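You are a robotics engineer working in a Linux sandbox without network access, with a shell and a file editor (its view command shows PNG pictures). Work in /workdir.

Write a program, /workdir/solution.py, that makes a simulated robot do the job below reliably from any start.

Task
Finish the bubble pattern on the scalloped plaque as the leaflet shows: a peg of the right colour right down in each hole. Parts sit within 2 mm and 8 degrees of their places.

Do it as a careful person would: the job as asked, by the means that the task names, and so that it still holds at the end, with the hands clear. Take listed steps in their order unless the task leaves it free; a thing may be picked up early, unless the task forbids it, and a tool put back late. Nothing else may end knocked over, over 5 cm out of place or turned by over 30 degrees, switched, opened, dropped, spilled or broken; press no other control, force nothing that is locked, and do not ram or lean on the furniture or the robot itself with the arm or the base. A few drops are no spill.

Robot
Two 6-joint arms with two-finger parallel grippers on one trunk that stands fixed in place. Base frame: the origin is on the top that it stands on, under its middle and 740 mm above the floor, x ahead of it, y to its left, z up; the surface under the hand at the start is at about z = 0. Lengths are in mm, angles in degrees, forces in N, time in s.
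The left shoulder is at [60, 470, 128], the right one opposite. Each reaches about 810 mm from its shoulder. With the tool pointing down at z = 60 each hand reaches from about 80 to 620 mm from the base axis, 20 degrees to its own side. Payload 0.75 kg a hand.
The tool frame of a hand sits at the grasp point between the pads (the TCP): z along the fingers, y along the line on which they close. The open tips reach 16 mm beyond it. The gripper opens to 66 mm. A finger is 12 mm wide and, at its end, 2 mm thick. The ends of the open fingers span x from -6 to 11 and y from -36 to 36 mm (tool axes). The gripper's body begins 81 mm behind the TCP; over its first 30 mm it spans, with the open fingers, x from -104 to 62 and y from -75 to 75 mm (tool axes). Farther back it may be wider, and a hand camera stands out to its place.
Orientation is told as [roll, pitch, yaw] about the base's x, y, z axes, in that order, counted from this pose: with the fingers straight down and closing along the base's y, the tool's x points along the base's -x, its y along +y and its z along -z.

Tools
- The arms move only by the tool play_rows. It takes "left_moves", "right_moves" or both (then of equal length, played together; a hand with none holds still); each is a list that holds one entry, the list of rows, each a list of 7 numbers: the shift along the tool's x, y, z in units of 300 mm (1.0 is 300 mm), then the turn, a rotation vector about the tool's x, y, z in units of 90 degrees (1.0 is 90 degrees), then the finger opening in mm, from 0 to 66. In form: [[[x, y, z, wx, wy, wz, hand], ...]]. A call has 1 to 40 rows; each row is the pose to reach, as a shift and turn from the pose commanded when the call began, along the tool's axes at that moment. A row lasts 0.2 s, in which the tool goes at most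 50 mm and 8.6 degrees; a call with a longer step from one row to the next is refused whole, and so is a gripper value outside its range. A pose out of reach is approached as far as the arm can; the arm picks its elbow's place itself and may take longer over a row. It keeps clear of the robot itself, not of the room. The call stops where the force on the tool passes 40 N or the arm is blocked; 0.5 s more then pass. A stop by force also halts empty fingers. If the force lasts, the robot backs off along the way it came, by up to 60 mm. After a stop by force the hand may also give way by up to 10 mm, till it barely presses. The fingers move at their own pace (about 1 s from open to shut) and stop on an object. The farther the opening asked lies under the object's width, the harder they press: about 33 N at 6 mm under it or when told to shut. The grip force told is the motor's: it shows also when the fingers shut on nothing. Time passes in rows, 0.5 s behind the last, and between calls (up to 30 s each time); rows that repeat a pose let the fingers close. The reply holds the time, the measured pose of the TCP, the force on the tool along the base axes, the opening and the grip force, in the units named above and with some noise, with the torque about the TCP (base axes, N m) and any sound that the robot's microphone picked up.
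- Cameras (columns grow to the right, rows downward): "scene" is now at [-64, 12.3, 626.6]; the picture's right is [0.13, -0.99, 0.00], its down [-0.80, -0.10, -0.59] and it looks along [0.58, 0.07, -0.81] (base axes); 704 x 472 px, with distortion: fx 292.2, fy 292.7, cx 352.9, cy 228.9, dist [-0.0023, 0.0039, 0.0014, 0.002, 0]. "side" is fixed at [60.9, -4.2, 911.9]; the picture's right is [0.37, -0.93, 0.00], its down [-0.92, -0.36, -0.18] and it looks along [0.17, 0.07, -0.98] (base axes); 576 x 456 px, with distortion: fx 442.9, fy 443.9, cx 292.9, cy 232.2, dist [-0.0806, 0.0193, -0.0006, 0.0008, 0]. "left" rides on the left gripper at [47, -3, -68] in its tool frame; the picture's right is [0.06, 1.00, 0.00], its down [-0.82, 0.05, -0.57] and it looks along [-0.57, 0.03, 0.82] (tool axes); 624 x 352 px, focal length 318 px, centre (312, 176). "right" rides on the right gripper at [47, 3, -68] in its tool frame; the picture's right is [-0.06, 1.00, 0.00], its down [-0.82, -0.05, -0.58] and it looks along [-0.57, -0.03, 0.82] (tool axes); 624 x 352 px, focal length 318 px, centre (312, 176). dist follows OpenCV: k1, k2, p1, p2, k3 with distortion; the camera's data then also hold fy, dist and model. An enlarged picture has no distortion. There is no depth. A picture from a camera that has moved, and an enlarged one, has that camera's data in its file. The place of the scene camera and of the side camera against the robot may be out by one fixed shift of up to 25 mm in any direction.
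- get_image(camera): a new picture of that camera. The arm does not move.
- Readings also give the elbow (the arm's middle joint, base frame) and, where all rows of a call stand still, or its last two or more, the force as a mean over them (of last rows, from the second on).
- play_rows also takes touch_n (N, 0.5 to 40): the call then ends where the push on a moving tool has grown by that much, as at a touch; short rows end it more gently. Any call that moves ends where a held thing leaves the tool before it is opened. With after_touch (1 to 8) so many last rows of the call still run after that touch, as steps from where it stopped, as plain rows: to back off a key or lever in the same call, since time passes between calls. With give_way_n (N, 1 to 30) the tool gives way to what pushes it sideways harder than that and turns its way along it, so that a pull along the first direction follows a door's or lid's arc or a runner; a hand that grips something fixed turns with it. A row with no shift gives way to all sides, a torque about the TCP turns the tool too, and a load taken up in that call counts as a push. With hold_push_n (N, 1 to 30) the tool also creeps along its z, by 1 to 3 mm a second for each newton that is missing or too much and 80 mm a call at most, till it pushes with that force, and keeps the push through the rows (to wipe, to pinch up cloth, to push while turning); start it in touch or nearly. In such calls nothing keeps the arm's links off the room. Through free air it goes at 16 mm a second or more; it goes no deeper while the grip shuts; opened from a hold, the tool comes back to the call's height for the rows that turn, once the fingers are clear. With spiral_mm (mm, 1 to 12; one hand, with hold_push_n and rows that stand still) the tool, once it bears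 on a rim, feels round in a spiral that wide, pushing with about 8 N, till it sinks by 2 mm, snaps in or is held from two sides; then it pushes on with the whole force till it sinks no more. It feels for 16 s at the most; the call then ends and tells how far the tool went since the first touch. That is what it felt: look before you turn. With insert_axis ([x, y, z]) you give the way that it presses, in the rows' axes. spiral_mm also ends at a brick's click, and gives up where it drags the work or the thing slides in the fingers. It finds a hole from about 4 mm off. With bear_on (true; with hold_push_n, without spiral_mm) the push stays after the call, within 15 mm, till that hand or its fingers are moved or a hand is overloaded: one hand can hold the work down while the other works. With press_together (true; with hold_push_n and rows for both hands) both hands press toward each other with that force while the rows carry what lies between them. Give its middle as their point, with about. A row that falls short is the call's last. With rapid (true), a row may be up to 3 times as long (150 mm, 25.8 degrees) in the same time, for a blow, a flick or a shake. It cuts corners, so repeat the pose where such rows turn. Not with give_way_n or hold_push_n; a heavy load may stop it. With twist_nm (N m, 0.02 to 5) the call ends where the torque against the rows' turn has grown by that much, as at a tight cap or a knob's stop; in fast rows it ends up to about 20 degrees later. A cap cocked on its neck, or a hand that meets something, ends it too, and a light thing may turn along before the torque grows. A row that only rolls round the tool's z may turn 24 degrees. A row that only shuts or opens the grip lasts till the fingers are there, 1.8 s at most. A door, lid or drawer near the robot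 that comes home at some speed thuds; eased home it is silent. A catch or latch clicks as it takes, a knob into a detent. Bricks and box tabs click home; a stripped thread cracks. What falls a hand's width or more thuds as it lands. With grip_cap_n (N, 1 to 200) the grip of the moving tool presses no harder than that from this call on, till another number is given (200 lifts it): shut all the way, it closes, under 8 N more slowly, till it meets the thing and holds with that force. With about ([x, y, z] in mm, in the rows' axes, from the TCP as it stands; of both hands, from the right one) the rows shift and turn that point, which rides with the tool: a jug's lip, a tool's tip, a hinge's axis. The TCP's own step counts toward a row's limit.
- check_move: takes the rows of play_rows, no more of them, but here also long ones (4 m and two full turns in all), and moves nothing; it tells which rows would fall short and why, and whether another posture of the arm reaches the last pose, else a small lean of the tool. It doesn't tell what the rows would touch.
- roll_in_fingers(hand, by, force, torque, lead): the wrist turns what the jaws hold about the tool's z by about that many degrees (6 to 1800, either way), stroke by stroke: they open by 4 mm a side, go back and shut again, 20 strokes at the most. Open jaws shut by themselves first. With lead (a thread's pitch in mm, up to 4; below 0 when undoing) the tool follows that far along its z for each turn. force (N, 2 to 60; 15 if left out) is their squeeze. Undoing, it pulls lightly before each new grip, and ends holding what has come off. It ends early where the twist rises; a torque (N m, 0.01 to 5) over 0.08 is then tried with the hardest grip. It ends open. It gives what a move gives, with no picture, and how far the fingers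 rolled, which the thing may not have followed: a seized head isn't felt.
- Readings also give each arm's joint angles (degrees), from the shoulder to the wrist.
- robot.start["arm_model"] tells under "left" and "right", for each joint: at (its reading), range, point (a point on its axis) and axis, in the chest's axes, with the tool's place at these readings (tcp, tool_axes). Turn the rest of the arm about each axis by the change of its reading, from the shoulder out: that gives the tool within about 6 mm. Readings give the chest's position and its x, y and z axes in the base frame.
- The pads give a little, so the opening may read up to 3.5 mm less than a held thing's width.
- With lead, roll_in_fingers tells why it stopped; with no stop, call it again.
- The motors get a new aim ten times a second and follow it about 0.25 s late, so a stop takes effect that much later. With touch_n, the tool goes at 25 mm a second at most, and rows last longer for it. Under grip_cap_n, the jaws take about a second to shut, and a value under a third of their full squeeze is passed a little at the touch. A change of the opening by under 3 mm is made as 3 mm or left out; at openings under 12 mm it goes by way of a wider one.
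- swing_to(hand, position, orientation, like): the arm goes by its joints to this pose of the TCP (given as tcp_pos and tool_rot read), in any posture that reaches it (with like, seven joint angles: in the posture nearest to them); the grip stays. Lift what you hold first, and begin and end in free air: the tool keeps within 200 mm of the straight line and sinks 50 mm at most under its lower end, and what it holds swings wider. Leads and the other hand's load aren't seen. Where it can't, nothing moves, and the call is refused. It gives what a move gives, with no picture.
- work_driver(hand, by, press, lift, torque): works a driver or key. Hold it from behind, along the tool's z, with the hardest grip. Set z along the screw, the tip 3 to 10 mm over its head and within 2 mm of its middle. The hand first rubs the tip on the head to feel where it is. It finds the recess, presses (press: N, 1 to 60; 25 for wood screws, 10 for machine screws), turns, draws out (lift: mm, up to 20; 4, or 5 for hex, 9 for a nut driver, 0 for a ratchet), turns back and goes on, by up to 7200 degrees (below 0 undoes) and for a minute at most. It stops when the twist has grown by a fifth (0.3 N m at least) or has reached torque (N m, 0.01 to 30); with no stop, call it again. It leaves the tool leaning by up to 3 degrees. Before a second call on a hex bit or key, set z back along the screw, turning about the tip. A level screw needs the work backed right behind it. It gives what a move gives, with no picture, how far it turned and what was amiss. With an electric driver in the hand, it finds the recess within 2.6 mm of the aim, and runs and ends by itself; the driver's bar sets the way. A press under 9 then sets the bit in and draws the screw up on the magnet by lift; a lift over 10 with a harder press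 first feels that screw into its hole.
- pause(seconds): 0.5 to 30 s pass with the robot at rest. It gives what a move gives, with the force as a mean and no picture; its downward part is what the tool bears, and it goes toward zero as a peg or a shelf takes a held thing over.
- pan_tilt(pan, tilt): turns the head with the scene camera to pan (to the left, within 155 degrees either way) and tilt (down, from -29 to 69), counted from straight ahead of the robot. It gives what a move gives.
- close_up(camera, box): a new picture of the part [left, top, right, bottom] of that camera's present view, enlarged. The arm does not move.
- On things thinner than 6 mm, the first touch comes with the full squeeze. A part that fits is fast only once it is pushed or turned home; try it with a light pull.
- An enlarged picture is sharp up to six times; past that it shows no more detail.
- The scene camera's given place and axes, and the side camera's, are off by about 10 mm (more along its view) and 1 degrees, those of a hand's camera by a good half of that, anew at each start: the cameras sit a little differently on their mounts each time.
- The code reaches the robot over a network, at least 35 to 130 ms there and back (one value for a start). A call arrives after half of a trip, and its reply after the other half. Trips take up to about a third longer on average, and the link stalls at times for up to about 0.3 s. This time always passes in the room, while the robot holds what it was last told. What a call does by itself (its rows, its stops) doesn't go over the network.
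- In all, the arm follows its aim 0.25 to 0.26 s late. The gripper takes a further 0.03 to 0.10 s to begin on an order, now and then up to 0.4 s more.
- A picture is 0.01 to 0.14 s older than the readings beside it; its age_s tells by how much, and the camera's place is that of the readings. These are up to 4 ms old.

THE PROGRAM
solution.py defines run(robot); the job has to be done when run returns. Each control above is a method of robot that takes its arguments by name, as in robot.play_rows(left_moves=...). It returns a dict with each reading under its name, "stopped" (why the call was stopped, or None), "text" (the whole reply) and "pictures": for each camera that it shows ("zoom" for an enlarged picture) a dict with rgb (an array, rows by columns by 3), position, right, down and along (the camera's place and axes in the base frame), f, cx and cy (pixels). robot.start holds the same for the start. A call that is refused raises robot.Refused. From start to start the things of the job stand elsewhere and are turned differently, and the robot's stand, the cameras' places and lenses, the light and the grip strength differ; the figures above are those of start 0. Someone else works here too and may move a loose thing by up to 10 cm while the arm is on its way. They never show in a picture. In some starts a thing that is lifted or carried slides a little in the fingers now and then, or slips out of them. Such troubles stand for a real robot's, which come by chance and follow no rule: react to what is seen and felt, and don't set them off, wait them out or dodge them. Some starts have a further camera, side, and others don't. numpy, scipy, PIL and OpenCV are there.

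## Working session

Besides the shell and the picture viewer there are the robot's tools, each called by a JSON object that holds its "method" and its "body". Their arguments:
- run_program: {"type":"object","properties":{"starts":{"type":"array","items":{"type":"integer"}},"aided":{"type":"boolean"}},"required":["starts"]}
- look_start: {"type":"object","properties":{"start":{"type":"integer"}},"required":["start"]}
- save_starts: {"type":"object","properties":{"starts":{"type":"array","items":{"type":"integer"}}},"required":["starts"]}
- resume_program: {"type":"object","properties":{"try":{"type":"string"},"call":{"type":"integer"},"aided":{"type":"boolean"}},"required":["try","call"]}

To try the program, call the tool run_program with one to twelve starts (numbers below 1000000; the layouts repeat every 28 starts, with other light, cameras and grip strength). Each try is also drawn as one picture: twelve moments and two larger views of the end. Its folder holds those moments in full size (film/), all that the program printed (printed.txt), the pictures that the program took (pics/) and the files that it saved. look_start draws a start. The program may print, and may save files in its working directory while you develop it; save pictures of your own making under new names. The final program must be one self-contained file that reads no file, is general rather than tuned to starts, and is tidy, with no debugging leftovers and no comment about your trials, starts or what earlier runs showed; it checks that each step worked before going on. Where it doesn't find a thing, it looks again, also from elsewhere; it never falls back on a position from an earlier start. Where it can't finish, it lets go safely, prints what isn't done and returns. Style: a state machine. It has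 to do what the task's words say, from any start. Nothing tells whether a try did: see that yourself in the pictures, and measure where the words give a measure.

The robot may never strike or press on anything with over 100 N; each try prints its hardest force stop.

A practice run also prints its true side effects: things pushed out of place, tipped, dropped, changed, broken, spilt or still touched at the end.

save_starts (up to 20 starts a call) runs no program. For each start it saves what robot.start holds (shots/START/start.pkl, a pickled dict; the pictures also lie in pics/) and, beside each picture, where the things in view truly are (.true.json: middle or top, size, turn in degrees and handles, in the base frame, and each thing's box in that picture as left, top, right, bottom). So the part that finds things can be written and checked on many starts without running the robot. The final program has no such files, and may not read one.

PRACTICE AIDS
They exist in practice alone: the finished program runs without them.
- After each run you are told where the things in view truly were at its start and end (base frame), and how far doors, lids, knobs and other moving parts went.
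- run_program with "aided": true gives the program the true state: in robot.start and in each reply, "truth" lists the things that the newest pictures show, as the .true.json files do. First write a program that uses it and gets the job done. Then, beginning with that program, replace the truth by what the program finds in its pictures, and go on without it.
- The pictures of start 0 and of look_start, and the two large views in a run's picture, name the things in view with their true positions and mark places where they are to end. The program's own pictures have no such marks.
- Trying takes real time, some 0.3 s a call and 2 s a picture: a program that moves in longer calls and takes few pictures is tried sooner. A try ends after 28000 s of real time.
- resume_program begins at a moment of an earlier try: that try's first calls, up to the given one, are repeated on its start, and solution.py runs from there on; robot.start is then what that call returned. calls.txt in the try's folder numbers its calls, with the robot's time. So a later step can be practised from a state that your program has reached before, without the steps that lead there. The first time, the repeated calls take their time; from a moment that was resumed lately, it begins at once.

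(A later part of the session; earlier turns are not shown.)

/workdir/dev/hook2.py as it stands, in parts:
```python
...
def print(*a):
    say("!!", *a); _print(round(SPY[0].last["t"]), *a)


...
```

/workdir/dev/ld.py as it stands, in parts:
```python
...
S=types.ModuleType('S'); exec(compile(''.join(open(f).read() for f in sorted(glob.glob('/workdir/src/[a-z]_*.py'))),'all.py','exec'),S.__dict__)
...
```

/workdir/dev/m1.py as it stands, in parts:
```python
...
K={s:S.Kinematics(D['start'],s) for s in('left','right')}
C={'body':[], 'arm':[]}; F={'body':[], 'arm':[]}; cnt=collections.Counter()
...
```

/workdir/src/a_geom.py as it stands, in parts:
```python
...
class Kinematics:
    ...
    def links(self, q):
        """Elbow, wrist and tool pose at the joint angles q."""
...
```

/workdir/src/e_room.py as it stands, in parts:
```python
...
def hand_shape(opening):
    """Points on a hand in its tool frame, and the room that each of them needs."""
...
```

```bash
cd /workdir; cat src/c_plaque.py src/d_pegs.py
```

```text
# ---------------------------------------------------------------- the plaque

BOARD = 15.0
PLAQUE_RADIUS = 107.0
PATTERN = {
    "blue": [(62.06, -41.66), (47.45, -5.96), (68.88, 26.04)],
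    "red": [(26.15, -55.62), (11.87, -19.77), (16.74, 18.45), (39.58, 49.54)],
    "green": [(-17.79, -49.15), (-23.98, 3.23), (-5.69, 52.71)],
    "pink": [(-59.35, -42.06), (-62.0, 5.09), (-49.97, 50.74)],
}
HOLES = [(colour, np.array([x, y, 0.0])) for colour, places in PATTERN.items() for x, y in places]
HOLE, TEAL, PURPLE, YELLOW = range(4)


def plaque_marks():
    """Holes, printed dots and rim beads in the plaque's own frame: places, kinds and radii."""
    rim = np.arange(22) * 360 / 22
    groups = [
        (HOLE, 5.1, [place[:2] for _, place in HOLES]),
        (TEAL, 2.6, [(-6.52, -25.49), (9.82, -65.49), (35.63, 70.21), (13.36, 49.99), (-3.67, 17.6)]),
        (PURPLE, 2.9, [(-43.57, -17.52), (-31.19, -66.38), (-13.21, 74.34), (-26.35, 55.43), (-39.41, 23.56)]),
        (YELLOW, 5.2, [97 * rot_z(angle + 9.4)[:2, 0] for angle in rim]),
        (TEAL, 2.6, [97 * rot_z(angle + 17.58)[:2, 0] for angle in rim]),
    ]
    table = np.array([(x, y, 0.0, kind, radius) for kind, radius, places in groups for x, y in places])
    return table[:, :3], table[:, 3].astype(int), table[:, 4]


MARKS, MARK_KINDS, MARK_RADII = plaque_marks()
INNER = np.linalg.norm(MARKS, axis=1) < 90


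def find_spots(view, size):
    """Round spots on a light ground, narrower than `size` pixels: centres, kinds and long radii."""
    smooth = cv2.GaussianBlur(view.rgb.astype(np.float32), (0, 0), 0.7) + 4
    ground = cv2.morphologyEx(cv2.GaussianBlur(smooth, (0, 0), 1.2), cv2.MORPH_CLOSE, np.ones((size, size), np.uint8))
    ratio = smooth / ground
    mask = ndimage.binary_fill_holes(ratio.min(2) < 0.64).astype(np.uint8)
    count, labels, boxes, centres = cv2.connectedComponentsWithStats(mask, connectivity=4)
    spots = []
    for index in range(1, count):
        x, y, width, height, area = boxes[index]
        corners = np.array([[x, y], [x + width - 1, y + height - 1]])
        if area < 10 or max(width, height) > 1.2 * size or not view.shows(corners, 2).all():
            continue
        rows, columns = np.nonzero(labels[y:y + height, x:x + width] == index)
        short, long = 2 * np.sqrt(np.linalg.eigvalsh(np.cov(columns, rows) + np.eye(2) / 12))
        if area < 0.96 * np.pi * short * long or long > 3 * short:
            continue
        red, green, blue = tint = np.median(ratio[y + rows, x + columns], 0)
        if tint.max() < 0.45 and np.ptp(tint) < 0.17:
            kind = HOLE
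        elif red > 0.6 and blue < 0.6 * red and green > 0.5 * red:
            kind = YELLOW
        elif red < 0.7 * green:
            kind = TEAL
        elif green < 0.8 * blue:
            kind = PURPLE
        else:
            continue
        spots.append((*centres[index], kind, long))
    spots = np.array(spots).reshape(-1, 4)
    return spots[:, :2], spots[:, 2].astype(int), spots[:, 3]


def flat_fit(source, target):
    """The level frame that best carries the source points onto the target points."""
    a, b = source - source.mean(0), target - target.mean(0)
    rot = rot_z(bearing(((a * b)[:, :2].sum(), (a[:, 0] * b[:, 1] - a[:, 1] * b[:, 0]).sum())))
    return Pose(rot, target.mean(0) - rot @ source.mean(0))


class Sighting:
    """The plaque's marks as one picture shows them."""

    def __init__(self, view, size=61):
        self.view = view
        pixels, kinds, radii = find_spots(view, size)
        points = view.on_level(pixels, BOARD)
        radii = radii * view.depth(points) / view.focal[0]
        expected = np.where((kinds == HOLE) | (kinds == YELLOW), 5.1, 2.8)
        sized = (radii > 0.6 * expected) & (radii < 1.6 * expected)
        self.pixels, self.kinds, self.points = pixels[sized], kinds[sized], points[sized]
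        self.spots = self.marks = np.zeros(0, int)

    def pair(self, points, within):
        """Pairs the spots, given in the plaque's frame, with marks of their kind."""
        gaps = np.linalg.norm(points[:, None, :2] - MARKS[:, :2], axis=2) + 1e3 * (self.kinds[:, None] != MARK_KINDS)
        self.spots = np.nonzero(gaps.min(1) < within)[0]
        self.marks = gaps.argmin(1)[self.spots]
        return len(self.spots)

    def guesses(self):
        """Frames of the plaque that put two inner marks on two spots, the best supported first."""
        inner, found = np.nonzero(INNER)[0], []
        spans = MARKS[inner, None] - MARKS[inner]
        usable = np.nonzero(self.kinds != YELLOW)[0]
        usable = usable[np.argsort((self.kinds[usable] == TEAL), kind="stable")][:14]
        for a, b in itertools.combinations(usable, 2):
            length = np.linalg.norm(self.points[a] - self.points[b])
            fits = np.abs(np.linalg.norm(spans, axis=2) - length) < 1.5 + 0.06 * length
            fits &= (MARK_KINDS[inner, None] == self.kinds[a]) & (MARK_KINDS[inner] == self.kinds[b])
            for i, j in np.argwhere(fits) if length > 30 else []:
                plaque = flat_fit(MARKS[inner[[i, j]]], self.points[[a, b]])
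                found.append((self.pair(plaque.inverse() @ self.points, 5.0) + INNER[self.marks].sum(), plaque))
        return [plaque for _, plaque in sorted(found, key=lambda item: -item[0])[:6]]

    def resect(self, plaque, least=7, doubt=50.0):
        """The camera's pose in the plaque's frame, by the marks; None where fewer than `least` of them agree."""
        start, step = plaque.inverse() @ self.view.pose, np.zeros(6)
        for within in (6.0, 5.0, 3.0, 1.5, 1.0):
            if self.pair(self.view.on_level(self.pixels, 0.0, start.nudged(step)), within) < least:
                return None
            marks, pixels = MARKS[self.marks], self.pixels[self.spots]
            step = least_squares(lambda x: np.r_[(self.view.project(marks, start.nudged(x)) - pixels).ravel(), x / doubt],
                                 step, loss="soft_l1").x
        return start.nudged(step)

    def confirm(self, plaque, least=7, doubt=50.0):
        """The camera's pose in the plaque's frame if the plaque lies about as expected, else None."""
        camera = self.resect(plaque, least, doubt)
        if camera is None:
            return None
        radii = np.linalg.norm(self.view.on_level(self.pixels, 0.0, camera), axis=1)
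        inner = INNER[self.marks].sum()
        agreed = len(self.marks) >= 0.7 * (radii < PLAQUE_RADIUS).sum() and inner >= max(1, 0.5 * (radii < 86).sum())
        return camera if agreed else None

    def search(self):
        """The camera's pose in the plaque's frame, wherever the plaque lies, or None."""
        best, most = None, 0
        for plaque in self.guesses():
            camera = self.resect(plaque)
            if camera is not None and INNER[self.marks].sum() >= 4 and len(self.marks) + INNER[self.marks].sum() > most:
                best, most = camera, len(self.marks) + INNER[self.marks].sum()
        if most < 15:
            return None
        self.pair(self.view.on_level(self.pixels, 0.0, best), 1.0)
        return best


def fit_arms(shots, plaque):
    """Fits the arms' zero errors and camera mounts, and the plaque's frame, to (arm, sighting) pairs."""
    arms = list(dict.fromkeys(arm for arm, _ in shots))
    spread = np.tile([1.0, 0.5, 0.5, 3.5, 1.2, 1.2, 0.4, 0.4, 0.4, 4.0, 4.0, 6.0], len(arms))

    def frame(x):
        return plaque.nudged([0, 0, x[0], x[1], x[2], 0])

    def misses(x):
        errors, out = dict(zip(arms, x[3:].reshape(-1, 2, 6))), [x[3:] / spread]
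        for arm, seen in shots:
            pixels = seen.view.project(frame(x) @ MARKS[seen.marks], arm.camera_pose(seen.view.joints, *errors[arm]))
            out.append((pixels - seen.pixels[seen.spots]).ravel() * 3 / np.sqrt(len(seen.marks)))
        return np.concatenate(out)

    fit = least_squares(misses, np.zeros(3 + len(spread)))
    fit = least_squares(misses, fit.x, loss="soft_l1", f_scale=1.5)
    for arm, errors in zip(arms, fit.x[3:].reshape(-1, 2, 6)):
        arm.zero_error, arm.mount_error = errors
    return frame(fit.x), float(np.sqrt(np.mean(fit.fun[len(spread):] ** 2)))


# ---------------------------------------------------------------- pegs

STEM_LENGTH, STEM_RADIUS = 10.0, 2.75
HEADS = {"blue": (10.5, 6.0, 8.9), "red": (7.9, 5.8, 7.6), "green": (9.5, 5.9, 8.5), "pink": (11.9, 6.1, 9.7),
         "yellow": (9.5, 5.9, 8.5)}
MIDDLE = 5.0
CIRCLE = np.array([rot_z(angle)[:, 0] for angle in range(0, 360, 10)])
DIRECTIONS = np.array([rot_z(137.508 * index) @ [np.sqrt(1 - z * z), 0, z] for index, z in enumerate(np.linspace(1, -1, 360))])
SLIDES = np.array([step for step in itertools.product(np.arange(-5.6, 5.7, 0.7), repeat=2) if np.hypot(*step) < 5.9])


def frame_along(axis):
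    """The rotation whose z is the given direction and whose y is level."""
    return rot_z(bearing(axis)) @ rot_y(angle_between(axis, UP))


class Peg:
    """A peg: the frame's origin is the middle of its head, and its z runs from the stem to the dome."""

    def __init__(self, colour, pose):
        self.colour, self.pose = colour, pose
        self.radius, self.collar, self.dome = HEADS[colour]

    @classmethod
    def at(cls, colour, middle, axis=UP):
        return cls(colour, Pose(frame_along(axis), middle))

    @property
    def middle(self):
        return self.pose.pos

    @property
    def axis(self):
        return self.pose.rot[:, 2]

    def point(self, height):
        """The point of the axis that lies this far above the underside of the head."""
        return self.middle + self.axis * (height - MIDDLE)

    def solids(self):
        """Points on the head and points on the stem."""
        arc = np.radians(np.arange(0, 90, 11))
        rings = np.array([(STEM_RADIUS, -STEM_LENGTH), (STEM_RADIUS, 0.0), (self.radius, 0.0),
                          *zip(self.radius * np.cos(arc), self.collar + self.dome * np.sin(arc))])
        points = self.pose @ (rings[:, None, :1] * CIRCLE + (rings[:, None, 1:] - MIDDLE) * UP)
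        return points[2:].reshape(-1, 3), points[:2].reshape(-1, 3)

    @property
    def lowest(self):
        return min(solid[:, 2].min() for solid in self.solids())


class Outline:
    """The outline of a peg in a picture: two convex polygons, for the head and the stem."""

    def __init__(self, peg, view):
        self.parts = []
        for solid in peg.solids():
            pixels = view.project(solid)
            corners = pixels[cv2.convexHull(pixels.astype(np.float32), returnPoints=False)[:, 0]]
            edges = np.roll(corners, -1, 0) - corners
            lengths = np.linalg.norm(edges, axis=1) + 1e-9
            self.parts.append((corners, edges, lengths, edges[:, ::-1] * [1, -1] / lengths[:, None]))

    def distances(self, pixels):
        """Signed distance of each pixel from each of the two polygons."""
        return np.array([(pixels @ normals.T - (corners * normals).sum(1)).max(1) for corners, _, _, normals in self.parts])

    def samples(self, spacing):
        """Evenly spaced points of the outline, their outward normals, and which of them are on the stem."""
        found = []
        for index, (corners, edges, lengths, normals) in enumerate(self.parts):
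            ends = np.cumsum(lengths)
            way = np.arange(spacing / 2, ends[-1], spacing)
            edge = np.searchsorted(ends, way)
            points = corners[edge] + edges[edge] * (1 - (ends[edge] - way) / lengths[edge])[:, None]
            outer = self.distances(points)[1 - index] > 0.3 * spacing
            found.append((points[outer], normals[edge][outer], np.full(outer.sum(), index == 1)))
        return tuple(np.concatenate(column) for column in zip(*found))


def colour_slopes(rgb, blur):
    """Gradients of brightness and of two tints, all on a log scale, along the columns and the rows."""
    logs = np.log(cv2.GaussianBlur(rgb.astype(np.float32), (0, 0), blur) + 10)
    mixed = logs @ np.array([[0.33, 0.33, 0.33], [0.7, -0.7, 0.0], [0.4, 0.4, -0.8]], np.float32).T
    return [cv2.Sobel(mixed, cv2.CV_32F, *order, ksize=3) / 8 for order in ((1, 0), (0, 1))]


def edge_field(slopes, noise):
    """Direction of the edge at each pixel as a doubled angle, of length 1 for a clear edge."""
    across, down = slopes
    xx, yy, xy = (across ** 2).sum(2), (down ** 2).sum(2), (across * down).sum(2)
    return np.dstack([xx - yy, 2 * xy]) / (xx + yy + noise ** 2)[..., None]


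def pick(image, pixels):
    """Values of an image at an array of pixel places."""
    flat = pixels.reshape(-1, 2).astype(np.float32)
    padded = np.resize(flat, (len(flat) // 1024 + 1, 1024, 2))
    values = cv2.remap(image, padded, None, cv2.INTER_LINEAR, borderMode=cv2.BORDER_REPLICATE)
    return values.reshape(-1, image.shape[2])[:len(flat)].reshape(*pixels.shape[:-1], -1)


def edge_support(field, pixels, normals):
    """How well the edges at these pixels run across these normals, from -1 to 1."""
    doubled = np.stack([normals[..., 0] ** 2 - normals[..., 1] ** 2, 2 * normals[..., 0] * normals[..., 1]], -1)
    return (pick(field, pixels) * doubled).sum(-1)


class Patch(View):
    """A small part of a picture, redrawn at a fixed scale as if the camera looked straight at it."""

    SCALE, HALF = 6.0, 168

    def __init__(self, view, target):
        sight = np.asarray(target, float) - view.pose.pos
        right = unit(np.cross(view.pose.rot[:, 1], sight))
        self.pose = Pose(np.column_stack([right, np.cross(unit(sight), right), unit(sight)]), view.pose.pos)
        self.focal, self.centre = np.full(2, self.SCALE * np.linalg.norm(sight)), np.full(2, float(self.HALF))
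        grid = np.dstack(np.meshgrid(*[np.arange(2 * self.HALF)] * 2))
        source = view.project(view.pose.pos + 100 * self.rays(grid))
        self.rgb = pick(view.rgb.astype(np.float32), source)
        self.slopes = colour_slopes(self.rgb, max(1.1, 0.6 * self.focal[0] / view.focal[0]))
        for slope in self.slopes:
            slope[~view.shows(source, 2)] = 0
        self.field = cv2.GaussianBlur(edge_field(self.slopes, 0.012), (0, 0), 0.3 * self.SCALE)

    def edges_near(self, peg, reach):
        """For points along the peg's outline: the edge within `reach` mm, and how clear it is (0 to 1)."""
        points, normals, _ = Outline(peg, self).samples(self.SCALE)
        steps = np.arange(-reach * self.SCALE, reach * self.SCALE + 0.1, 0.5)
        probes = points[:, None] + normals[:, None] * steps[:, None]
        across, down = (pick(slope, probes) for slope in self.slopes)
        nx, ny = normals[:, None, :1], normals[:, None, 1:]
        strength = np.linalg.norm(across * nx + down * ny, axis=2) - np.linalg.norm(down * nx - across * ny, axis=2)
        peaks = np.zeros_like(strength, bool)
        peaks[:, 1:-1] = (strength[:, 1:-1] >= strength[:, :-2]) & (strength[:, 1:-1] > strength[:, 2:])
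        clear = np.maximum(strength, 0) * peaks
        clear = clear / (clear + 0.02)
        best = np.argmax(clear * np.exp(-(steps / steps[-1]) ** 2), axis=1)
        rows = np.arange(len(points))
        return probes[rows, best], clear[rows, best]


def fit_peg(peg, patches, spread, reaches=(2.5, 1.5, 0.8)):
    """Draws the peg's outline onto the edges; `spread` is the doubt in its tilt (degrees) and in x, y, z (mm)."""
    start, step = peg, np.zeros(5)
    spread = np.array([spread[0], *spread], float)

    def moved(x):
        x = x * np.minimum(spread, 1.0)
        return Peg(start.colour, Pose(start.pose.rot @ rot_vec([x[0], x[1], 0]), start.middle + x[2:]))

    for reach in reaches:
        edges = [patch.edges_near(moved(step), reach) for patch in patches]

        def misses(x):
            trial = moved(x)
            gaps = [Outline(trial, patch).distances(points).min(0) * clear / (0.2 * reach * Patch.SCALE)
                    for patch, (points, clear) in zip(patches, edges)]
            return np.concatenate([*gaps, 2 * x / np.maximum(spread, 1.0)])

        for _ in range(3):
            here = misses(step)
            slope = np.array([misses(step + 0.05 * nudge) - here for nudge in np.eye(5)]).T / 0.05
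            weight = 1 / np.sqrt(1 + here ** 2)
            weight[-5:] = 1
            step = step - np.linalg.lstsq(slope * weight[:, None], here * weight, rcond=None)[0]
    return moved(step)


def agreement(peg, patch):
    """For points along the peg's outline: how clearly the picture has an edge right there (0 to 1)."""
    points, clear = patch.edges_near(peg, 1.0)
    return clear * np.exp(-(Outline(peg, patch).distances(points).min(0) / (0.5 * Patch.SCALE)) ** 2)


def triangulate(views, pixels):
    """The point nearest to the rays through these pixels."""
    rays = [unit(view.rays(pixel)) for view, pixel in zip(views, pixels)]
    across = [np.eye(3) - np.outer(ray, ray) for ray in rays]
    return np.linalg.solve(sum(across), sum(part @ view.pose.pos for part, view in zip(across, views)))


def line_up(peg, patch):
    """Slides the peg's outline to where the patch supports it best: that support, and the pixel of its middle."""
    points, normals, _ = Outline(peg, patch).samples(1.5 * Patch.SCALE)
    support = (edge_support(patch.field, points + SLIDES[:, None] * Patch.SCALE, normals) - 0.2).sum(1)
    return support.max(), patch.project(peg.middle) + SLIDES[support.argmax()] * Patch.SCALE


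def match(peg, patches, tilt):
    """Fits a peg to patches whose cameras may each be a little off; returns a score and the fitted peg."""
    pixels = [line_up(peg, patch)[1] for patch in patches]
    middle = triangulate(patches, pixels)
    patches = [copy.copy(patch) for patch in patches]
    for patch, pixel in zip(patches, pixels):
        ray, sight = unit(patch.rays(pixel)), middle - patch.pose.pos
        patch.pose = patch.pose.shifted(sight - ray * (ray @ sight))
    peg = fit_peg(Peg.at(peg.colour, middle, peg.axis), patches, (tilt, 3, 3, 3), (1.6, 1.0, 0.7))
    return sum((agreement(peg, patch) - 0.3).sum() for patch in patches), Peg.at(peg.colour, peg.middle, peg.axis)


def orientations(peg, patches, within=180.0):
    """The ways the peg may lie, with its axis no farther than `within` from the given one, as (score, peg)."""
    axes = DIRECTIONS[DIRECTIONS @ peg.axis >= np.cos(np.radians(within))]
    support = np.array([sum(line_up(Peg.at(peg.colour, peg.middle, axis), patch)[0] for patch in patches) for axis in axes])
    chosen = []
    for axis in axes[np.argsort(-support)]:
        if len(chosen) < 6 and all(angle_between(axis, other) > 17 for other in chosen):
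            chosen.append(axis)
    return [match(Peg.at(peg.colour, peg.middle, axis), patches, 15.0) for axis in chosen]


def locate(peg, view, level=None):
    """The peg moved across `level`, or else across the view, to where it shows; and how clearly it does (0 to 1)."""
    patch = Patch(view, peg.middle)
    rough = patch.pose.pos + patch.rays(line_up(peg, patch)[1]) * patch.depth(peg.middle)
    seen = fit_peg(Peg(peg.colour, Pose(peg.pose.rot, rough)), [patch], (0.01, 3, 3, 3), (1.4, 0.8))
    sight = seen.middle - patch.pose.pos
    level = sight if level is None else level
    middle = patch.pose.pos + sight * ((peg.middle - patch.pose.pos) @ level) / (sight @ level)
    return Peg(peg.colour, Pose(peg.pose.rot, middle)), agreement(seen, patch).mean()


def is_there(peg, view):
    """Whether a view shows a peg of that colour in just that place."""
    face = view.project(peg.middle + CIRCLE[::3] * 4.5 + 3 * UP)
    if not view.shows(face, 3).all() or has_tint(pick(cv2.blur(view.rgb, (3, 3)), face), peg.colour).mean() < 0.6:
        return False
    seen, clear = locate(peg, view, UP)
    return clear > 0.3 and np.linalg.norm(seen.middle - peg.middle) < 1.8


def tints(rgb):
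    """How much redder and how much bluer than green the pixel values are, on a log scale."""
    red, green, blue = np.moveaxis(np.log(np.asarray(rgb, float) + 10), -1, 0)
    return np.stack([red - green, blue - green], -1)


def has_tint(rgb, colour):
    """Whether pixel values may be those of a peg of this colour, in light or in shadow."""
    warm, cool = np.moveaxis(tints(rgb), -1, 0)
    return {"blue": (cool > 0.5) & (cool > warm + 0.15),
            "green": (warm < -0.2) & (cool < 0.2),
            "yellow": (cool < -0.8) & (warm < 0.75),
            "red": (warm > 1.0) & (cool < 0.4 * (warm - 1.0)),
            "pink": (warm > 0.3) & (warm < 1.9) & (cool > -0.3) & (cool < 0.7 * warm)}[colour]


def level_grid(low, high, z, step=1.5):
    xs, ys = np.arange(low[0], high[0], step), np.arange(low[1], high[1], step)
    return np.stack(np.broadcast_arrays(xs[:, None], ys, float(z)), -1).reshape(-1, 3)


def find_heads(view, colours, places, least=0.42):
    """Round heads of the given colours among the places, as (score, colour, place), the clearest first."""
    places = places[view.shows(view.project(places), 6) & (view.depth(places) > 40)]
    if not len(places):
        return []
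    scale = view.focal[0] / np.median(view.depth(places))
    field = edge_field(colour_slopes(view.rgb, max(1.0, 0.55 * scale)), 0.04 / scale)
    smooth = cv2.GaussianBlur(view.rgb.astype(np.float32), (0, 0), 0.8 * scale)
    sight = places - view.pose.pos
    first = np.cross(view.pose.rot[:, 1], sight)
    spokes = np.stack([first, np.cross(sight, first)], 1)
    spokes /= np.linalg.norm(spokes, axis=2, keepdims=True)
    centres = view.project(places)
    spokes = view.project(places[:, None] + spokes) - centres[:, None]
    inner = pick(smooth, centres[:, None] + 4.0 * CIRCLE[::6, :2] @ spokes)
    found = []
    for colour in colours:
        tinted = np.nonzero(has_tint(inner, colour).sum(1) >= 4)[0]
        if not len(tinted):
            continue
        rim = CIRCLE[::2, :2] @ spokes[tinted]
        normals = rim / np.linalg.norm(rim, axis=2, keepdims=True)
        scores = np.max([edge_support(field, centres[tinted, None] + rim * HEADS[colour][0] * size, normals).mean(1)
                         for size in (0.92, 1.04)], axis=0)
        found += [(score, colour, place) for score, place in zip(scores[scores > least], places[tinted][scores > least])]
    return apart(found)


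def apart(heads):
    """The clearest of the heads that are not on top of a clearer one."""
    kept = []
    for head in sorted(heads, key=lambda item: -item[0]):
        if all(np.linalg.norm(head[2] - other[2]) > 13 for other in kept):
            kept.append(head)
    return kept
```

```bash
cd /workdir; cat dev/m1.py dev/m3.py dev/ld.py dev/t.py dev/c2.py; python3 dev/t.py
```

```text
import sys; sys.path.insert(0,'/workdir/dev')
from ld import *
import re, collections
from scipy.optimize import least_squares
D=load('023'); M=pickle.load(open('runs/023_start1/map.pkl','rb'))
K={s:S.Kinematics(D['start'],s) for s in('left','right')}
C={'body':[], 'arm':[]}; F={'body':[], 'arm':[]}; cnt=collections.Counter()
for d in M:
    a,b=S.Pose(*d['a']),S.Pose(*d['b']); t=d['text']
    m=re.search(r'short: row 2 \(row 2: ([^;]*); short by ([\d.]+) mm',t)
    cnt[(d['kind'],m.group(1) if m else t[:45])]+=1
    if m and 'would meet' in m.group(1):
        p=S.Pose(a.rot,b.pos+S.unit(a.pos-b.pos)*float(m.group(2))); q=K[d['side']].inverse(p)
        if q is not None: C['body' if 'body' in m.group(1) else 'arm' if 'other' in m.group(1) else 'body'].append((d['side'],q,d['other'],m.group(1)))
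    elif 'every row' in t:
        F[d['kind']].append((d['side'],K[d['side']].inverse(b),d['other']))
if __name__=='__main__':
    for k,v in cnt.items(): print(v,k)
    import matplotlib; matplotlib.use('Agg'); import matplotlib.pyplot as plt
    # for trial points on the base axis, the least distance to tool-axis segment etc.
    rows=[]
    for s,q,o,w in C['body']:
        e,wr,t=K[s].links(q); rows.append([*t.pos,*wr])
    R=np.array(rows); fig,ax=plt.subplots(1,2,figsize=(14,7))
    for r in R: ax[0].plot([r[0],r[3]],[r[1],r[4]],'-',lw=.4); ax[1].plot([np.hypot(r[0],r[1]),np.hypot(r[3],r[4])],[r[2],r[5]],'-',lw=.4)
    ax[0].plot(R[:,0],R[:,1],'k.'); ax[0].axis('equal'); ax[1].axis('equal'); plt.savefig('dev/m.png',dpi=80)
from m1 import *
def seg(P,a,b):
    t=np.clip((P-a)@(b-a)/((b-a)@(b-a)),0,1); return np.linalg.norm(P-a-t[...,None]*(b-a),axis=-1)
L=[K[s].links(q) for s,q,o,w in C['body']]
pts,pads=S.hand_shape(66)
u=np.linspace(0,1,9)[:,None]
P=np.array([np.vstack([t@pts,e+(w-e)*u]) for e,w,t in L]); pad=np.r_[pads,[35]*9]
def model(x):
    return np.array([(seg(P,np.array([x[0+5*k],0,x[1+5*k]]),np.array([x[2+5*k],0,x[3+5*k]]))-pad).min(1)-x[4+5*k] for k in range(len(x)//5)])
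rng=np.random.default_rng(0)
for init in ([0,0,-160,700,32],[0,0,-160,700,32,0,0,0,100,40],[0,0,0,130,32,0,130,-60,600,40],[0,0,0,130,32,0,130,-60,600,40,0,0,0,20,50]):
    best=None
    for tr in range(4):
        x0=np.array(init)+rng.normal(0,5,len(init))
        f=least_squares(lambda x:np.r_[model(x).min(0),(x-x0)/100],x0,loss='soft_l1',f_scale=2,max_nfev=60)
        if best is None or f.cost<best.cost: best=f
    r=model(best.x).min(0); print('rms',r.std().round(1),np.percentile(r,[1,10,50,90,99]).round(1),best.x.reshape(-1,5).round(),np.bincount(model(best.x).argmin(0)))
x=best.x; d=np.min([(seg(P,np.array([x[0+5*k],0,x[1+5*k]]),np.array([x[2+5*k],0,x[3+5*k]]))-pad)-x[4+5*k] for k in range(len(x)//5)],0)
allp=np.vstack([pts,[[0,0,-999]]*9])
for j in np.unique(d.argmin(1)):
    m=d.argmin(1)==j
    if m.sum()>3: print(allp[j],m.sum(),np.percentile(d.min(1)[m],[5,50,95]).round(),'z',np.percentile(P[m,j,2],[5,50,95]).round())
import sys; sys.path.insert(0,'/workdir')
import pickle, numpy as np, cv2, glob, types
from PIL import Image
S=types.ModuleType('S'); exec(compile(''.join(open(f).read() for f in sorted(glob.glob('/workdir/src/[a-z]_*.py'))),'all.py','exec'),S.__dict__)
np.set_printoptions(precision=2,suppress=True,linewidth=200)
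def load(run): return pickle.load(open(glob.glob(f'/workdir/runs/{run}*/log.pkl')[0] if not run.endswith('.pkl') else run,'rb'))
def pic(D,i,pose=None):
    p=dict(list(D['log'][i]['pictures'].values())[0])
    if 'png' in p: p['rgb']=cv2.imdecode(p['png'],cv2.IMREAD_COLOR)
    v=S.View(p)
    if pose is not None: v.pose=S.Pose(*pose)
    return v
def peg_of(p): return S.Peg(p[0],S.Pose(p[1],p[2]))
def patches_of(D,n): return [S.Patch(pic(D,i,pose),t) for i,pose,t in n['patches']]
def view(D,n):
    d=D['log'][n['at']-1]; v=S.View(list(d['pictures'].values())[0])
    if n.get('pose'): v.pose=S.Pose(*n['pose'])
    return v
def sheet(ims,cols,out='/workdir/dev/m.png'):
    H=max(i.shape[0] for i in ims); W=max(i.shape[1] for i in ims); rows=(len(ims)+cols-1)//cols
    o=np.zeros((rows*H,cols*W,3),np.uint8)
    for k,i in enumerate(ims): o[k//cols*H:k//cols*H+i.shape[0],k%cols*W:k%cols*W+i.shape[1]]=i
    Image.fromarray(o).save(out)
def replay(D,lo=0,hi=9999,out=None):
    class Rb: start=D['start']
    A={s:S.Arm(Rb,s) for s in('left','right')}
    for i,d in enumerate(D['log']):
        a=None
        if d['call']=='swing_to':
            a=A[d['args']['hand']]; a.aim=S.Pose(S.Rotation.from_euler('xyz',d['args']['orientation'],degrees=True).as_matrix()@S.TOOL_DOWN,d['args']['position']); n=0; c0=None
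        elif d['call']=='play_rows':
            s='left' if 'left_moves' in d['args'] else 'right'; a=A[s]; r=np.array(d['args'][s+'_moves'][0]); n=len(r); r=r[-1]; c0=a.kin.inverse(a.aim)
            a.aim=a.aim@S.Pose(S.rot_vec(r[3:6]*90),r[:3]*300)
        if a:
            q0=a.joints; a.read(d); qc=a.kin.inverse(a.aim)
            if qc is None: continue
            if out is not None: out.append(dict(i=i,side=a.side,n=n,q=a.joints,q0=q0,qc=qc,c0=c0,t=d['t'],kin=a.kin))
            elif lo<=i<hi: print(i,a.side[0],n,'q',a.joints.round(0),'dcmd',None if c0 is None else qc-c0,'moved',a.joints-q0,'lag',a.joints-qc)
def draw(peg,patch,g=0.7,size=None,col=(0,255,255)):
    im=(255*(np.clip(patch.rgb,0,255)/255.)**g).astype(np.uint8).copy()
    if peg is not None:
        pts,n,_=S.Outline(peg,patch).samples(9)
        for p in pts: cv2.circle(im,(int(p[0]*16),int(p[1]*16)),14,col,-1,cv2.LINE_AA,4)
    im=im[40:-40,40:-40]
    return im if size is None else cv2.resize(im,(size,size),interpolation=cv2.INTER_AREA)
def colour(t): return t['name'].split()[0]
import json,glob
def truth(i):
    out={}
    for f in glob.glob(f'shots/{i}/pics/*.true.json'):
        for t in json.load(open(f))['things']:
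            out[(t['name'],tuple(t['centre']))]=t
    return list(out.values())
if __name__=='__main__':
  names=set()
  for i in range(28):
    T=truth(i)
    s=f'{i} n={sum("peg" in t["name"] for t in T)} '
    for t in T:
        names.add((t['name'],tuple(t['size'])))
        if 'peg' not in t['name']: s+=f"{t['name'][:8]}{[int(v) for v in t['centre'][:2]]}y{t['yaw']:.0f} "
        elif t['tilt']>0 or t['foot_top_z'][0]!=8: s+=f"| {t['name'][:4]}{[int(v) for v in t['centre']]}y{t['yaw']:.0f} t{t['tilt']} "
    print(s)
  print(names)
import sys,time; sys.path.insert(0,'/workdir/dev')
from ld import *
from t import truth
def world(i):
    class Rb: start=pickle.load(open(f'/workdir/shots/{i}/start.pkl','rb'))
    L,R=S.Arm(Rb,'left'),S.Arm(Rb,'right'); L.partner,R.partner=R,L
    for a in (L,R): a.joints=a.solve(S.Pose(S.tool_axes(0),(320,440*a.outward,240)))
    room=S.Room(); T=truth(i)
    for t in T:
        c=np.array(t['centre'],float)
        if 'scall' in t['name']: room.plaque=S.Pose(S.rot_z(t['yaw']+89.1),[*c[:2],15])
        if 'holder' in t['name']: room.holders.append((S.Pose(S.rot_z(t['yaw']),c*[1,1,0]),np.array([46,90.])))
        if 'leaf' in t['name']: room.leaflet=S.Pose(S.rot_z(t['yaw']+90),[c[0]-93,c[1],0])
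        if 'peg' in t['name']:
            ax=S.rot_z(t['yaw']*3)@S.rot_y(t['tilt'])[:,2]; p=S.Peg.at(colour(t),c+ax*3,ax)
            if t['tilt']>20: p=S.Peg.at(p.colour,p.middle-S.UP*p.lowest,ax)
            room.loose.append(p)
    if room.leaflet is None: room.leaflet=S.Pose(np.eye(3),[max(room.plaque.pos[0]+140,380),0,0])
    return L,R,room,S.Planner(room)
if __name__=='__main__':
  for i in map(int,sys.argv[1:]):
    L,R,room,P=world(i); out=[]
    for col in S.PATTERN:
        for p in [p for p in room.loose if p.colour==col]:
            a=L if p.middle[1]>0 else R; t0=time.time()
            c,pose=P.head_grasp(a,p)
            vs=[P.viewpoint(a,p.middle,s,160) for s in(-55,55)]
            if pose is not None and np.isfinite(c):
                hold=p.pose.inverse()@pose; c2,(h,pl)=P.placing(a,col,hold); room.filled.add(h)
                lean=S.angle_between(pose.rot[:,2],-p.axis)
                if lean>1 or None in vs or c>3: out.append(f"{col}{p.middle[:2].round()} c{c:.1f} lean{lean:.0f} q{a.solve(pose).round()} -> {a.solve(pl).round()} {'NOVIEW' if None in vs else ''} {time.time()-t0:.1f}s")
            else:
                c,pose=P.stem_grasp(a,p)
                if pose is None: out.append(f"{col}{p.middle} NO GRASP"); continue
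                hold=p.pose.inverse()@pose; c2,m=P.meeting(a,col,hold)
                if m is None: out.append('NO MEETING'); continue
                q0=a.joints; a.joints=a.solve(m); a.width=5; pg=S.Peg(col,m@hold.inverse()); c3,tk=P.head_grasp(a.partner,pg,in_air=True)
                out.append(f"{col}{p.middle[:2].round()} STEM c{c:.1f} d{S.angle_between(pose.rot[:,2],p.axis):.0f} q{a.solve(pose).round()} meet {c2:.1f} {pg.middle} {pg.axis} q{a.joints.round()} take {c3:.1f} lean{S.angle_between(tk.rot[:,2],-pg.axis):.0f} {a.partner.solve(tk).round()} {time.time()-t0:.1f}s")
                a.joints=q0; a.width=66; room.filled.add(room.empty(col)[0])
            room.loose.remove(p)
    print(i,*out,sep='\n   ')
0 n=14 scallope[313, 67]y-82 | blue[97, -141, 12]y-123 t0 | pink[253, -57, 13]y-62 t151 drop hol[297, -146]y-78 
1 n=14 scallope[291, -27]y-92 | blue[230, -364, 12]y122 t0 | pink[145, -55, 13]y-8 t0 drop hol[319, 201]y-84 
2 n=14 scallope[209, 85]y-83 | blue[52, -191, 12]y-69 t0 | red [204, -60, 11]y-114 t0 plaque l[447, 3]y-89 
3 n=14 scallope[206, -28]y-104 | blue[123, -280, 12]y26 t0 | pink[225, -161, 13]y-64 t151 plaque l[471, -97]y-87 
4 n=14 scallope[222, 14]y-87 | blue[81, -279, 12]y158 t0 | red [200, -127, 11]y-33 t0 plaque l[500, -11]y-93 
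5 n=14 scallope[218, 19]y-82 | blue[205, -295, 12]y-174 t0 plaque l[471, 0]y-92 
6 n=14 scallope[186, -91]y-103 | blue[-40, -176, 12]y175 t0 drop hol[224, -334]y-53 
7 n=14 scallope[268, 60]y-77 | blue[225, -285, 12]y10 t0 plaque l[509, 60]y-90 
8 n=14 scallope[260, 32]y-83 | blue[151, -316, 12]y-93 t0 | red [312, -120, 11]y42 t0 drop hol[240, -195]y-90 
9 n=14 scallope[215, -13]y-93 | blue[19, -162, 12]y171 t0 plaque l[495, -10]y-84 
10 n=13 scallope[300, 81]y-85 | blue[106, -178, 12]y-179 t0 | pink[342, -76, 13]y10 t0 drop hol[291, 306]y-88 drop hol[316, -151]y-91 
11 n=14 scallope[245, -23]y-90 | blue[187, -342, 12]y74 t0 | blue[223, 145, 20]y-16 t3 plaque l[498, -33]y-88 
12 n=14 scallope[217, -51]y-88 | blue[-6, -337, 12]y133 t0 | gree[77, -15, 12]y-143 t0 plaque l[456, -15]y-91 
13 n=14 scallope[365, 72]y-85 | blue[198, -230, 12]y83 t0 | red [330, -73, 11]y-179 t0 | gree[231, 204, 9]y169 t90 drop hol[277, 299]y-99 
14 n=15 scallope[266, -86]y-89 | blue[176, -401, 12]y-65 t0 | gree[258, 53, 12]y83 t0 | pink[265, -222, 13]y1 t0 
15 n=13 scallope[224, 12]y-103 | blue[139, -335, 12]y-88 t0 plaque l[489, -21]y-96 drop hol[200, 247]y-110 
16 n=14 scallope[258, -39]y-91 | blue[139, -207, 12]y162 t0 | gree[316, 111, 12]y105 t0 drop hol[389, -262]y-76 
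17 n=14 scallope[301, 59]y-89 | blue[231, -242, 12]y-37 t0 | pink[159, -4, 13]y-85 t0 drop hol[290, -145]y-90 
18 n=14 scallope[197, -59]y-83 | blue[59, -257, 12]y-128 t0 plaque l[455, -35]y-87 
19 n=14 scallope[253, -35]y157 plaque l[560, 32]y-88 
20 n=14 scallope[270, -42]y-87 | blue[156, -389, 12]y-117 t0 | red [411, -72, 11]y-37 t0 | gree[214, 119, 12]y106 t0 | pink[173, -187, 13]y-106 t0 drop hol[295, -270]y-88 
21 n=13 scallope[234, 64]y-83 | blue[86, -273, 12]y-103 t151 plaque l[488, -38]y-90 drop hol[325, 274]y-103 
22 n=14 scallope[335, -34]y-79 | blue[286, -386, 12]y139 t0 drop hol[363, -252]y-85 
23 n=14 scallope[234, 70]y-85 | blue[76, -125, 12]y-130 t0 | pink[227, -78, 13]y-136 t0 drop hol[240, -145]y-90 
24 n=15 scallope[305, -25]y-103 | blue[152, -274, 12]y-96 t0 | red [374, -181, 11]y137 t0 | pink[331, -185, 13]y158 t0 
25 n=14 scallope[247, -67]y-89 | blue[131, -311, 12]y-174 t0 | red [236, -216, 11]y-10 t0 drop hol[254, 145]y-103 
26 n=14 scallope[264, -27]y-76 | blue[228, -373, 12]y-43 t0 drop hol[337, 205]y-72 
27 n=14 scallope[225, -40]y-92 | blue[98, -210, 12]y-18 t0 | gree[352, -239, 11]y96 t110 | pink[292, -185, 13]y-82 t0 plaque l[471, 54]y-85 
{('yellow bubble peg', (19.0, 19.0, 24.0)), ('red bubble peg', (16.0, 16.0, 23.0)), ('green bubble peg', (19.0, 19.0, 24.0)), ('blue bubble peg', (21.0, 21.0, 24.0)), ('drop holder', (92.0, 180.0, 18.0)), ('pink bubble peg', (24.0, 24.0, 25.0)), ('scalloped plaque', (214.0, 214.0, 18.0)), ('plaque leaflet', (420.0, 193.0, 265.0))}
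```

```bash
cd /workdir; cat dev/x_map.py; cat > dev/m4.py <<'E'
from m1 import *
from scipy.spatial.distance import cdist
print(C['arm'][0], len(C['arm']), len(F['arm']))
pts,pads=S.hand_shape(66)
def body(s,q,rf=35,ru=40):
    e,w,t=K[s].links(np.array(q)); u=np.linspace(0,1,9)[:,None]
    return np.vstack([t@pts,e+(w-e)*u]),np.r_[pads,[rf]*9]
lab=[tuple(p) for p in pts]+[('fore',i) for i in range(9)]
import collections
rows=[]
for s,q,o,w in C['arm']:
    o=np.array(o); o=np.delete(o,2) if len(o)==7 else o
    A,pa=body(s,q); B,pb=body('left' if s=='right' else 'right',o)
    d=cdist(A,B)-pa[:,None]-pb
    i,j=np.unravel_index(d.argmin(),d.shape); rows.append((d.min(),lab[i],lab[j]))
g=np.array([r[0] for r in rows]); print(np.percentile(g,[0,5,25,50,75,95,100]).round())
for r in sorted(rows,key=lambda r:-r[0])[:40]: print(round(r[0]),np.array(r[1]) if r[1][0]!='fore' else r[1],np.array(r[2]) if r[2][0]!='fore' else r[2])
E
python3 dev/m4.py
```

```text
def drive(job):
    import re
    job.start()
    rng = np.random.default_rng(0)
    L, R = job.arms
    data = []

    def probe(arm, a, b, kind):
        rows = []
        for p in (a, b):
            s = arm.aim.inverse() @ p
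            rows.append([*(s.pos / 300), *(vec_of(s.rot) / 90), 40.0])
        try:
            r = job.robot._r.check_move(**{arm.side + "_moves": [np.array(rows, float).tolist()]})
        except job.robot.Refused as e:
            return
        data.append(dict(side=arm.side, a=pp(a), b=pp(b), text=r["text"], other=arm.partner.joints.copy(), kind=kind))

    for arm in (R, L):
        arm.swing(arm.joints_for(Pose(tool_axes(-60 * arm.outward), (250, 200 * arm.outward, 200))))
        n = 0
        while n < (260 if arm is R else 100):
            ang = rng.uniform(0, 130) * arm.outward
            z = rng.uniform(25, 130) if rng.random() < 0.8 else rng.uniform(130, 250)
            p = rot_z(ang)[:, 0] * 230 + UP * z
            lean = rot_z(rng.uniform(0, 360))[:, 0] * rng.uniform(0, 45)
            rot = rot_vec(lean) @ tool_axes(arm.radial(p * 0.5) + rng.uniform(-150, 150))
            a, b = Pose(rot, p), Pose(rot, p * [0, 0, 1])
            if arm.solve(a) is None or arm.kin.inverse(b) is None: continue
            probe(arm, a, b, "body"); n += 1
        arm.swing(arm.joints_for(parked(arm)))
    for k in range(6):
        pose = Pose(tool_axes(L.radial(np.array([250, 50, 0])) + rng.uniform(-60, 60), rng.uniform(-35, 35)), (260, 70, 130))
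        if k >= 4: pose = Pose(tool_axes(-80 + 20 * (k - 4), 40), (280, 20, 150))
        _pickle.dump(data, open("map.pkl", "wb"))
        if L.solve(pose) is None: continue
        L.swing(L.joints_for(pose))
        R.swing(R.joints_for(Pose(tool_axes(70), (250, -220, 200))))
        n = 0
        while n < 45:
            p = np.array([rng.uniform(120, 400), -200, rng.uniform(80, 250)])
            rot = rot_vec(rot_z(rng.uniform(0, 360))[:, 0] * rng.uniform(0, 60)) @ tool_axes(R.radial(p) + rng.uniform(-150, 150))
            a, b = Pose(rot, p), Pose(rot, L.tool.pos + rng.uniform(-40, 40, 3) + UP * rng.uniform(0, 60))
            if R.solve(a) is None or R.solve(b) is None: continue
            probe(R, a, b, "arm"); n += 1
    _pickle.dump(data, open("map.pkl", "wb"))
    for d in data[:3] + data[-2:]: _print(d["text"][:500])
('right', array([ 54.87,  40.12,  65.75,  59.66,  77.44, -94.95]), array([ 54.34,  13.4 ,  94.31,  22.82,  65.61, -76.79]), 'the arm would meet the other arm') 164 103
[-58. -44. -30. -26. -20. -14.  -9.]
-9 [   0.    0. -150.] [-104.    0. -105.]
-11 [   0.    0. -150.] [-112.  -28. -122.]
-11 [-104.    0. -105.] [   0.    0. -150.]
-12 [-104.   28. -105.] [   0.    0. -150.]
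-12 [   0.    0. -150.] [-104.  -28. -105.]
-12 [-24.   -57.81 -35.  ] [   0.    0. -150.]
-13 [   0.    0. -150.] [-112.  -28. -122.]
-13 [   0.    0. -150.] [-104.    0. -105.]
-14 [-104.   28. -105.] [   0.    0. -150.]
-14 [ 23.   -57.81 -35.  ] [   0.    0. -150.]
-14 [-24.    57.81 -35.  ] [   0.    0. -150.]
-15 [-25.  78. -72.] [   0.    0. -150.]
-15 [-104.  -28. -105.] [   0.    0. -150.]
-15 [   0.    0. -150.] [-112.    0. -122.]
-15 [   0.    0. -150.] [-104.  -28. -105.]
-16 [   0.    0. -150.] [-112.  -28. -122.]
-16 [   0.    0. -150.] [ -25.  -78. -110.]
-16 [ 25.  78. -72.] [   0.    0. -150.]
-16 [   0.    0. -150.] [-112.  -28. -122.]
-17 [   0.    0. -150.] [-104.   28. -105.]
-17 [   0.    0. -150.] [-60.  28. -80.]
-17 [   0.    0. -150.] [-112.  -28. -122.]
-17 [-112.    0. -122.] [   0.    0. -150.]
-17 [   0.    0. -150.] [-25. -78. -72.]
-17 [   0.    0. -150.] [-112.  -28. -122.]
-18 [ 60.   0. -80.] [   0.    0. -150.]
-18 [-112.   28. -122.] [   0.    0. -150.]
-18 [   0.    0. -150.] [-90.   0. -83.]
-18 [   0.    0. -150.] [-112.  -28. -122.]
-18 [-90.   0. -83.] [   0.    0. -150.]
-18 [   0.    0. -150.] [-112.  -28. -122.]
-19 [-104.  -28. -105.] [   0.    0. -150.]
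-19 [   0.    0. -150.] [-112.  -28. -122.]
-19 [-90.  28. -83.] [   0.    0. -150.]
-19 [   0.    0. -150.] [-104.  -28. -105.]
-19 [   0.    0. -150.] [-112.  -28. -122.]
-20 [   0.    0. -150.] [-112.  -28. -122.]
-20 [ -25.  -78. -110.] [   0.    0. -200.]
-20 [-104.  -28. -105.] [   0.    0. -150.]
-20 [-30.   -64.56 -50.  ] [   0.    0. -150.]
```

```bash
cd /workdir; cat > dev/m5.py <<'E'
from m1 import *
def seg(P,a,b):
    t=np.clip((P-a)@(b-a)/((b-a)@(b-a)),0,1); return np.linalg.norm(P-a-t[...,None]*(b-a),axis=-1)
L=[K[s].links(q) for s,q,o,w in C['body']]
pts,pads=S.hand_shape(40)
u=np.linspace(0,1,9)[:,None]
P=np.array([np.vstack([t@pts,e+(w-e)*u]) for e,w,t in L]); pad0=np.r_[pads,[35]*9]
n=len(pts)
grp=np.zeros(n+9,int); grp[(pad0==8)]=1
for k,(x,y,z) in enumerate(pts):
    if pads[k]==8 and abs(x)>26: grp[k]=2 if x>0 else 3
grp[n-3]=4; grp[n-2]=5; grp[n-1]=6; grp[n:]=7
def model(x):
    pad=pad0+np.r_[0,x[-7:]][grp]; x=x[:-7]
    return np.array([(seg(P,np.array([x[0+5*k],0,x[1+5*k]]),np.array([x[2+5*k],0,x[3+5*k]]))-pad).min(1)-x[4+5*k] for k in range(len(x)//5)])
rng=np.random.default_rng(0)
for init in ([0,0,-160,700,32,0,0,0,40,50],[0,0,0,130,32,0,130,-100,600,30,0,0,0,20,50]):
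    best=None; init=init+[0]*7
    for tr in range(4):
        x0=np.array(init)+rng.normal(0,4,len(init))
        f=least_squares(lambda x:np.r_[model(x).min(0),(x-x0)/100],x0,loss='soft_l1',f_scale=2,max_nfev=50)
        if best is None or f.cost<best.cost: best=f
    r=model(best.x).min(0); print('rms',r.std().round(1),np.percentile(r,[0,1,10,50,90,99,100]).round(1),best.x[:-7].reshape(-1,5).round(),best.x[-7:].round(),np.bincount(model(best.x).argmin(0)))
E
time python3 dev/m5.py
```

```text
rms 5.4 [-16.8 -13.6  -6.5   0.1   6.5  11.8  15.2] [[  37.   14. -214.  680.   21.]
 [ -18.  -23.   -1.   30.   59.]] [-13. -17. -11. -16. -30. -61. -12.] [267  77]
rms 5.1 [-16.7 -13.3  -5.7  -0.    6.9  13.1  15. ] [[  51.   17.   -7.  181.   10.]
 [  -0.   92. -162.  584.   19.]
 [ -18.    3.   -1.   34.   57.]] [-11. -16. -10. -16. -38. -71.  -7.] [116 158  70]
real	1m2.053s
user	0m47.992s
sys	0m14.197s
```

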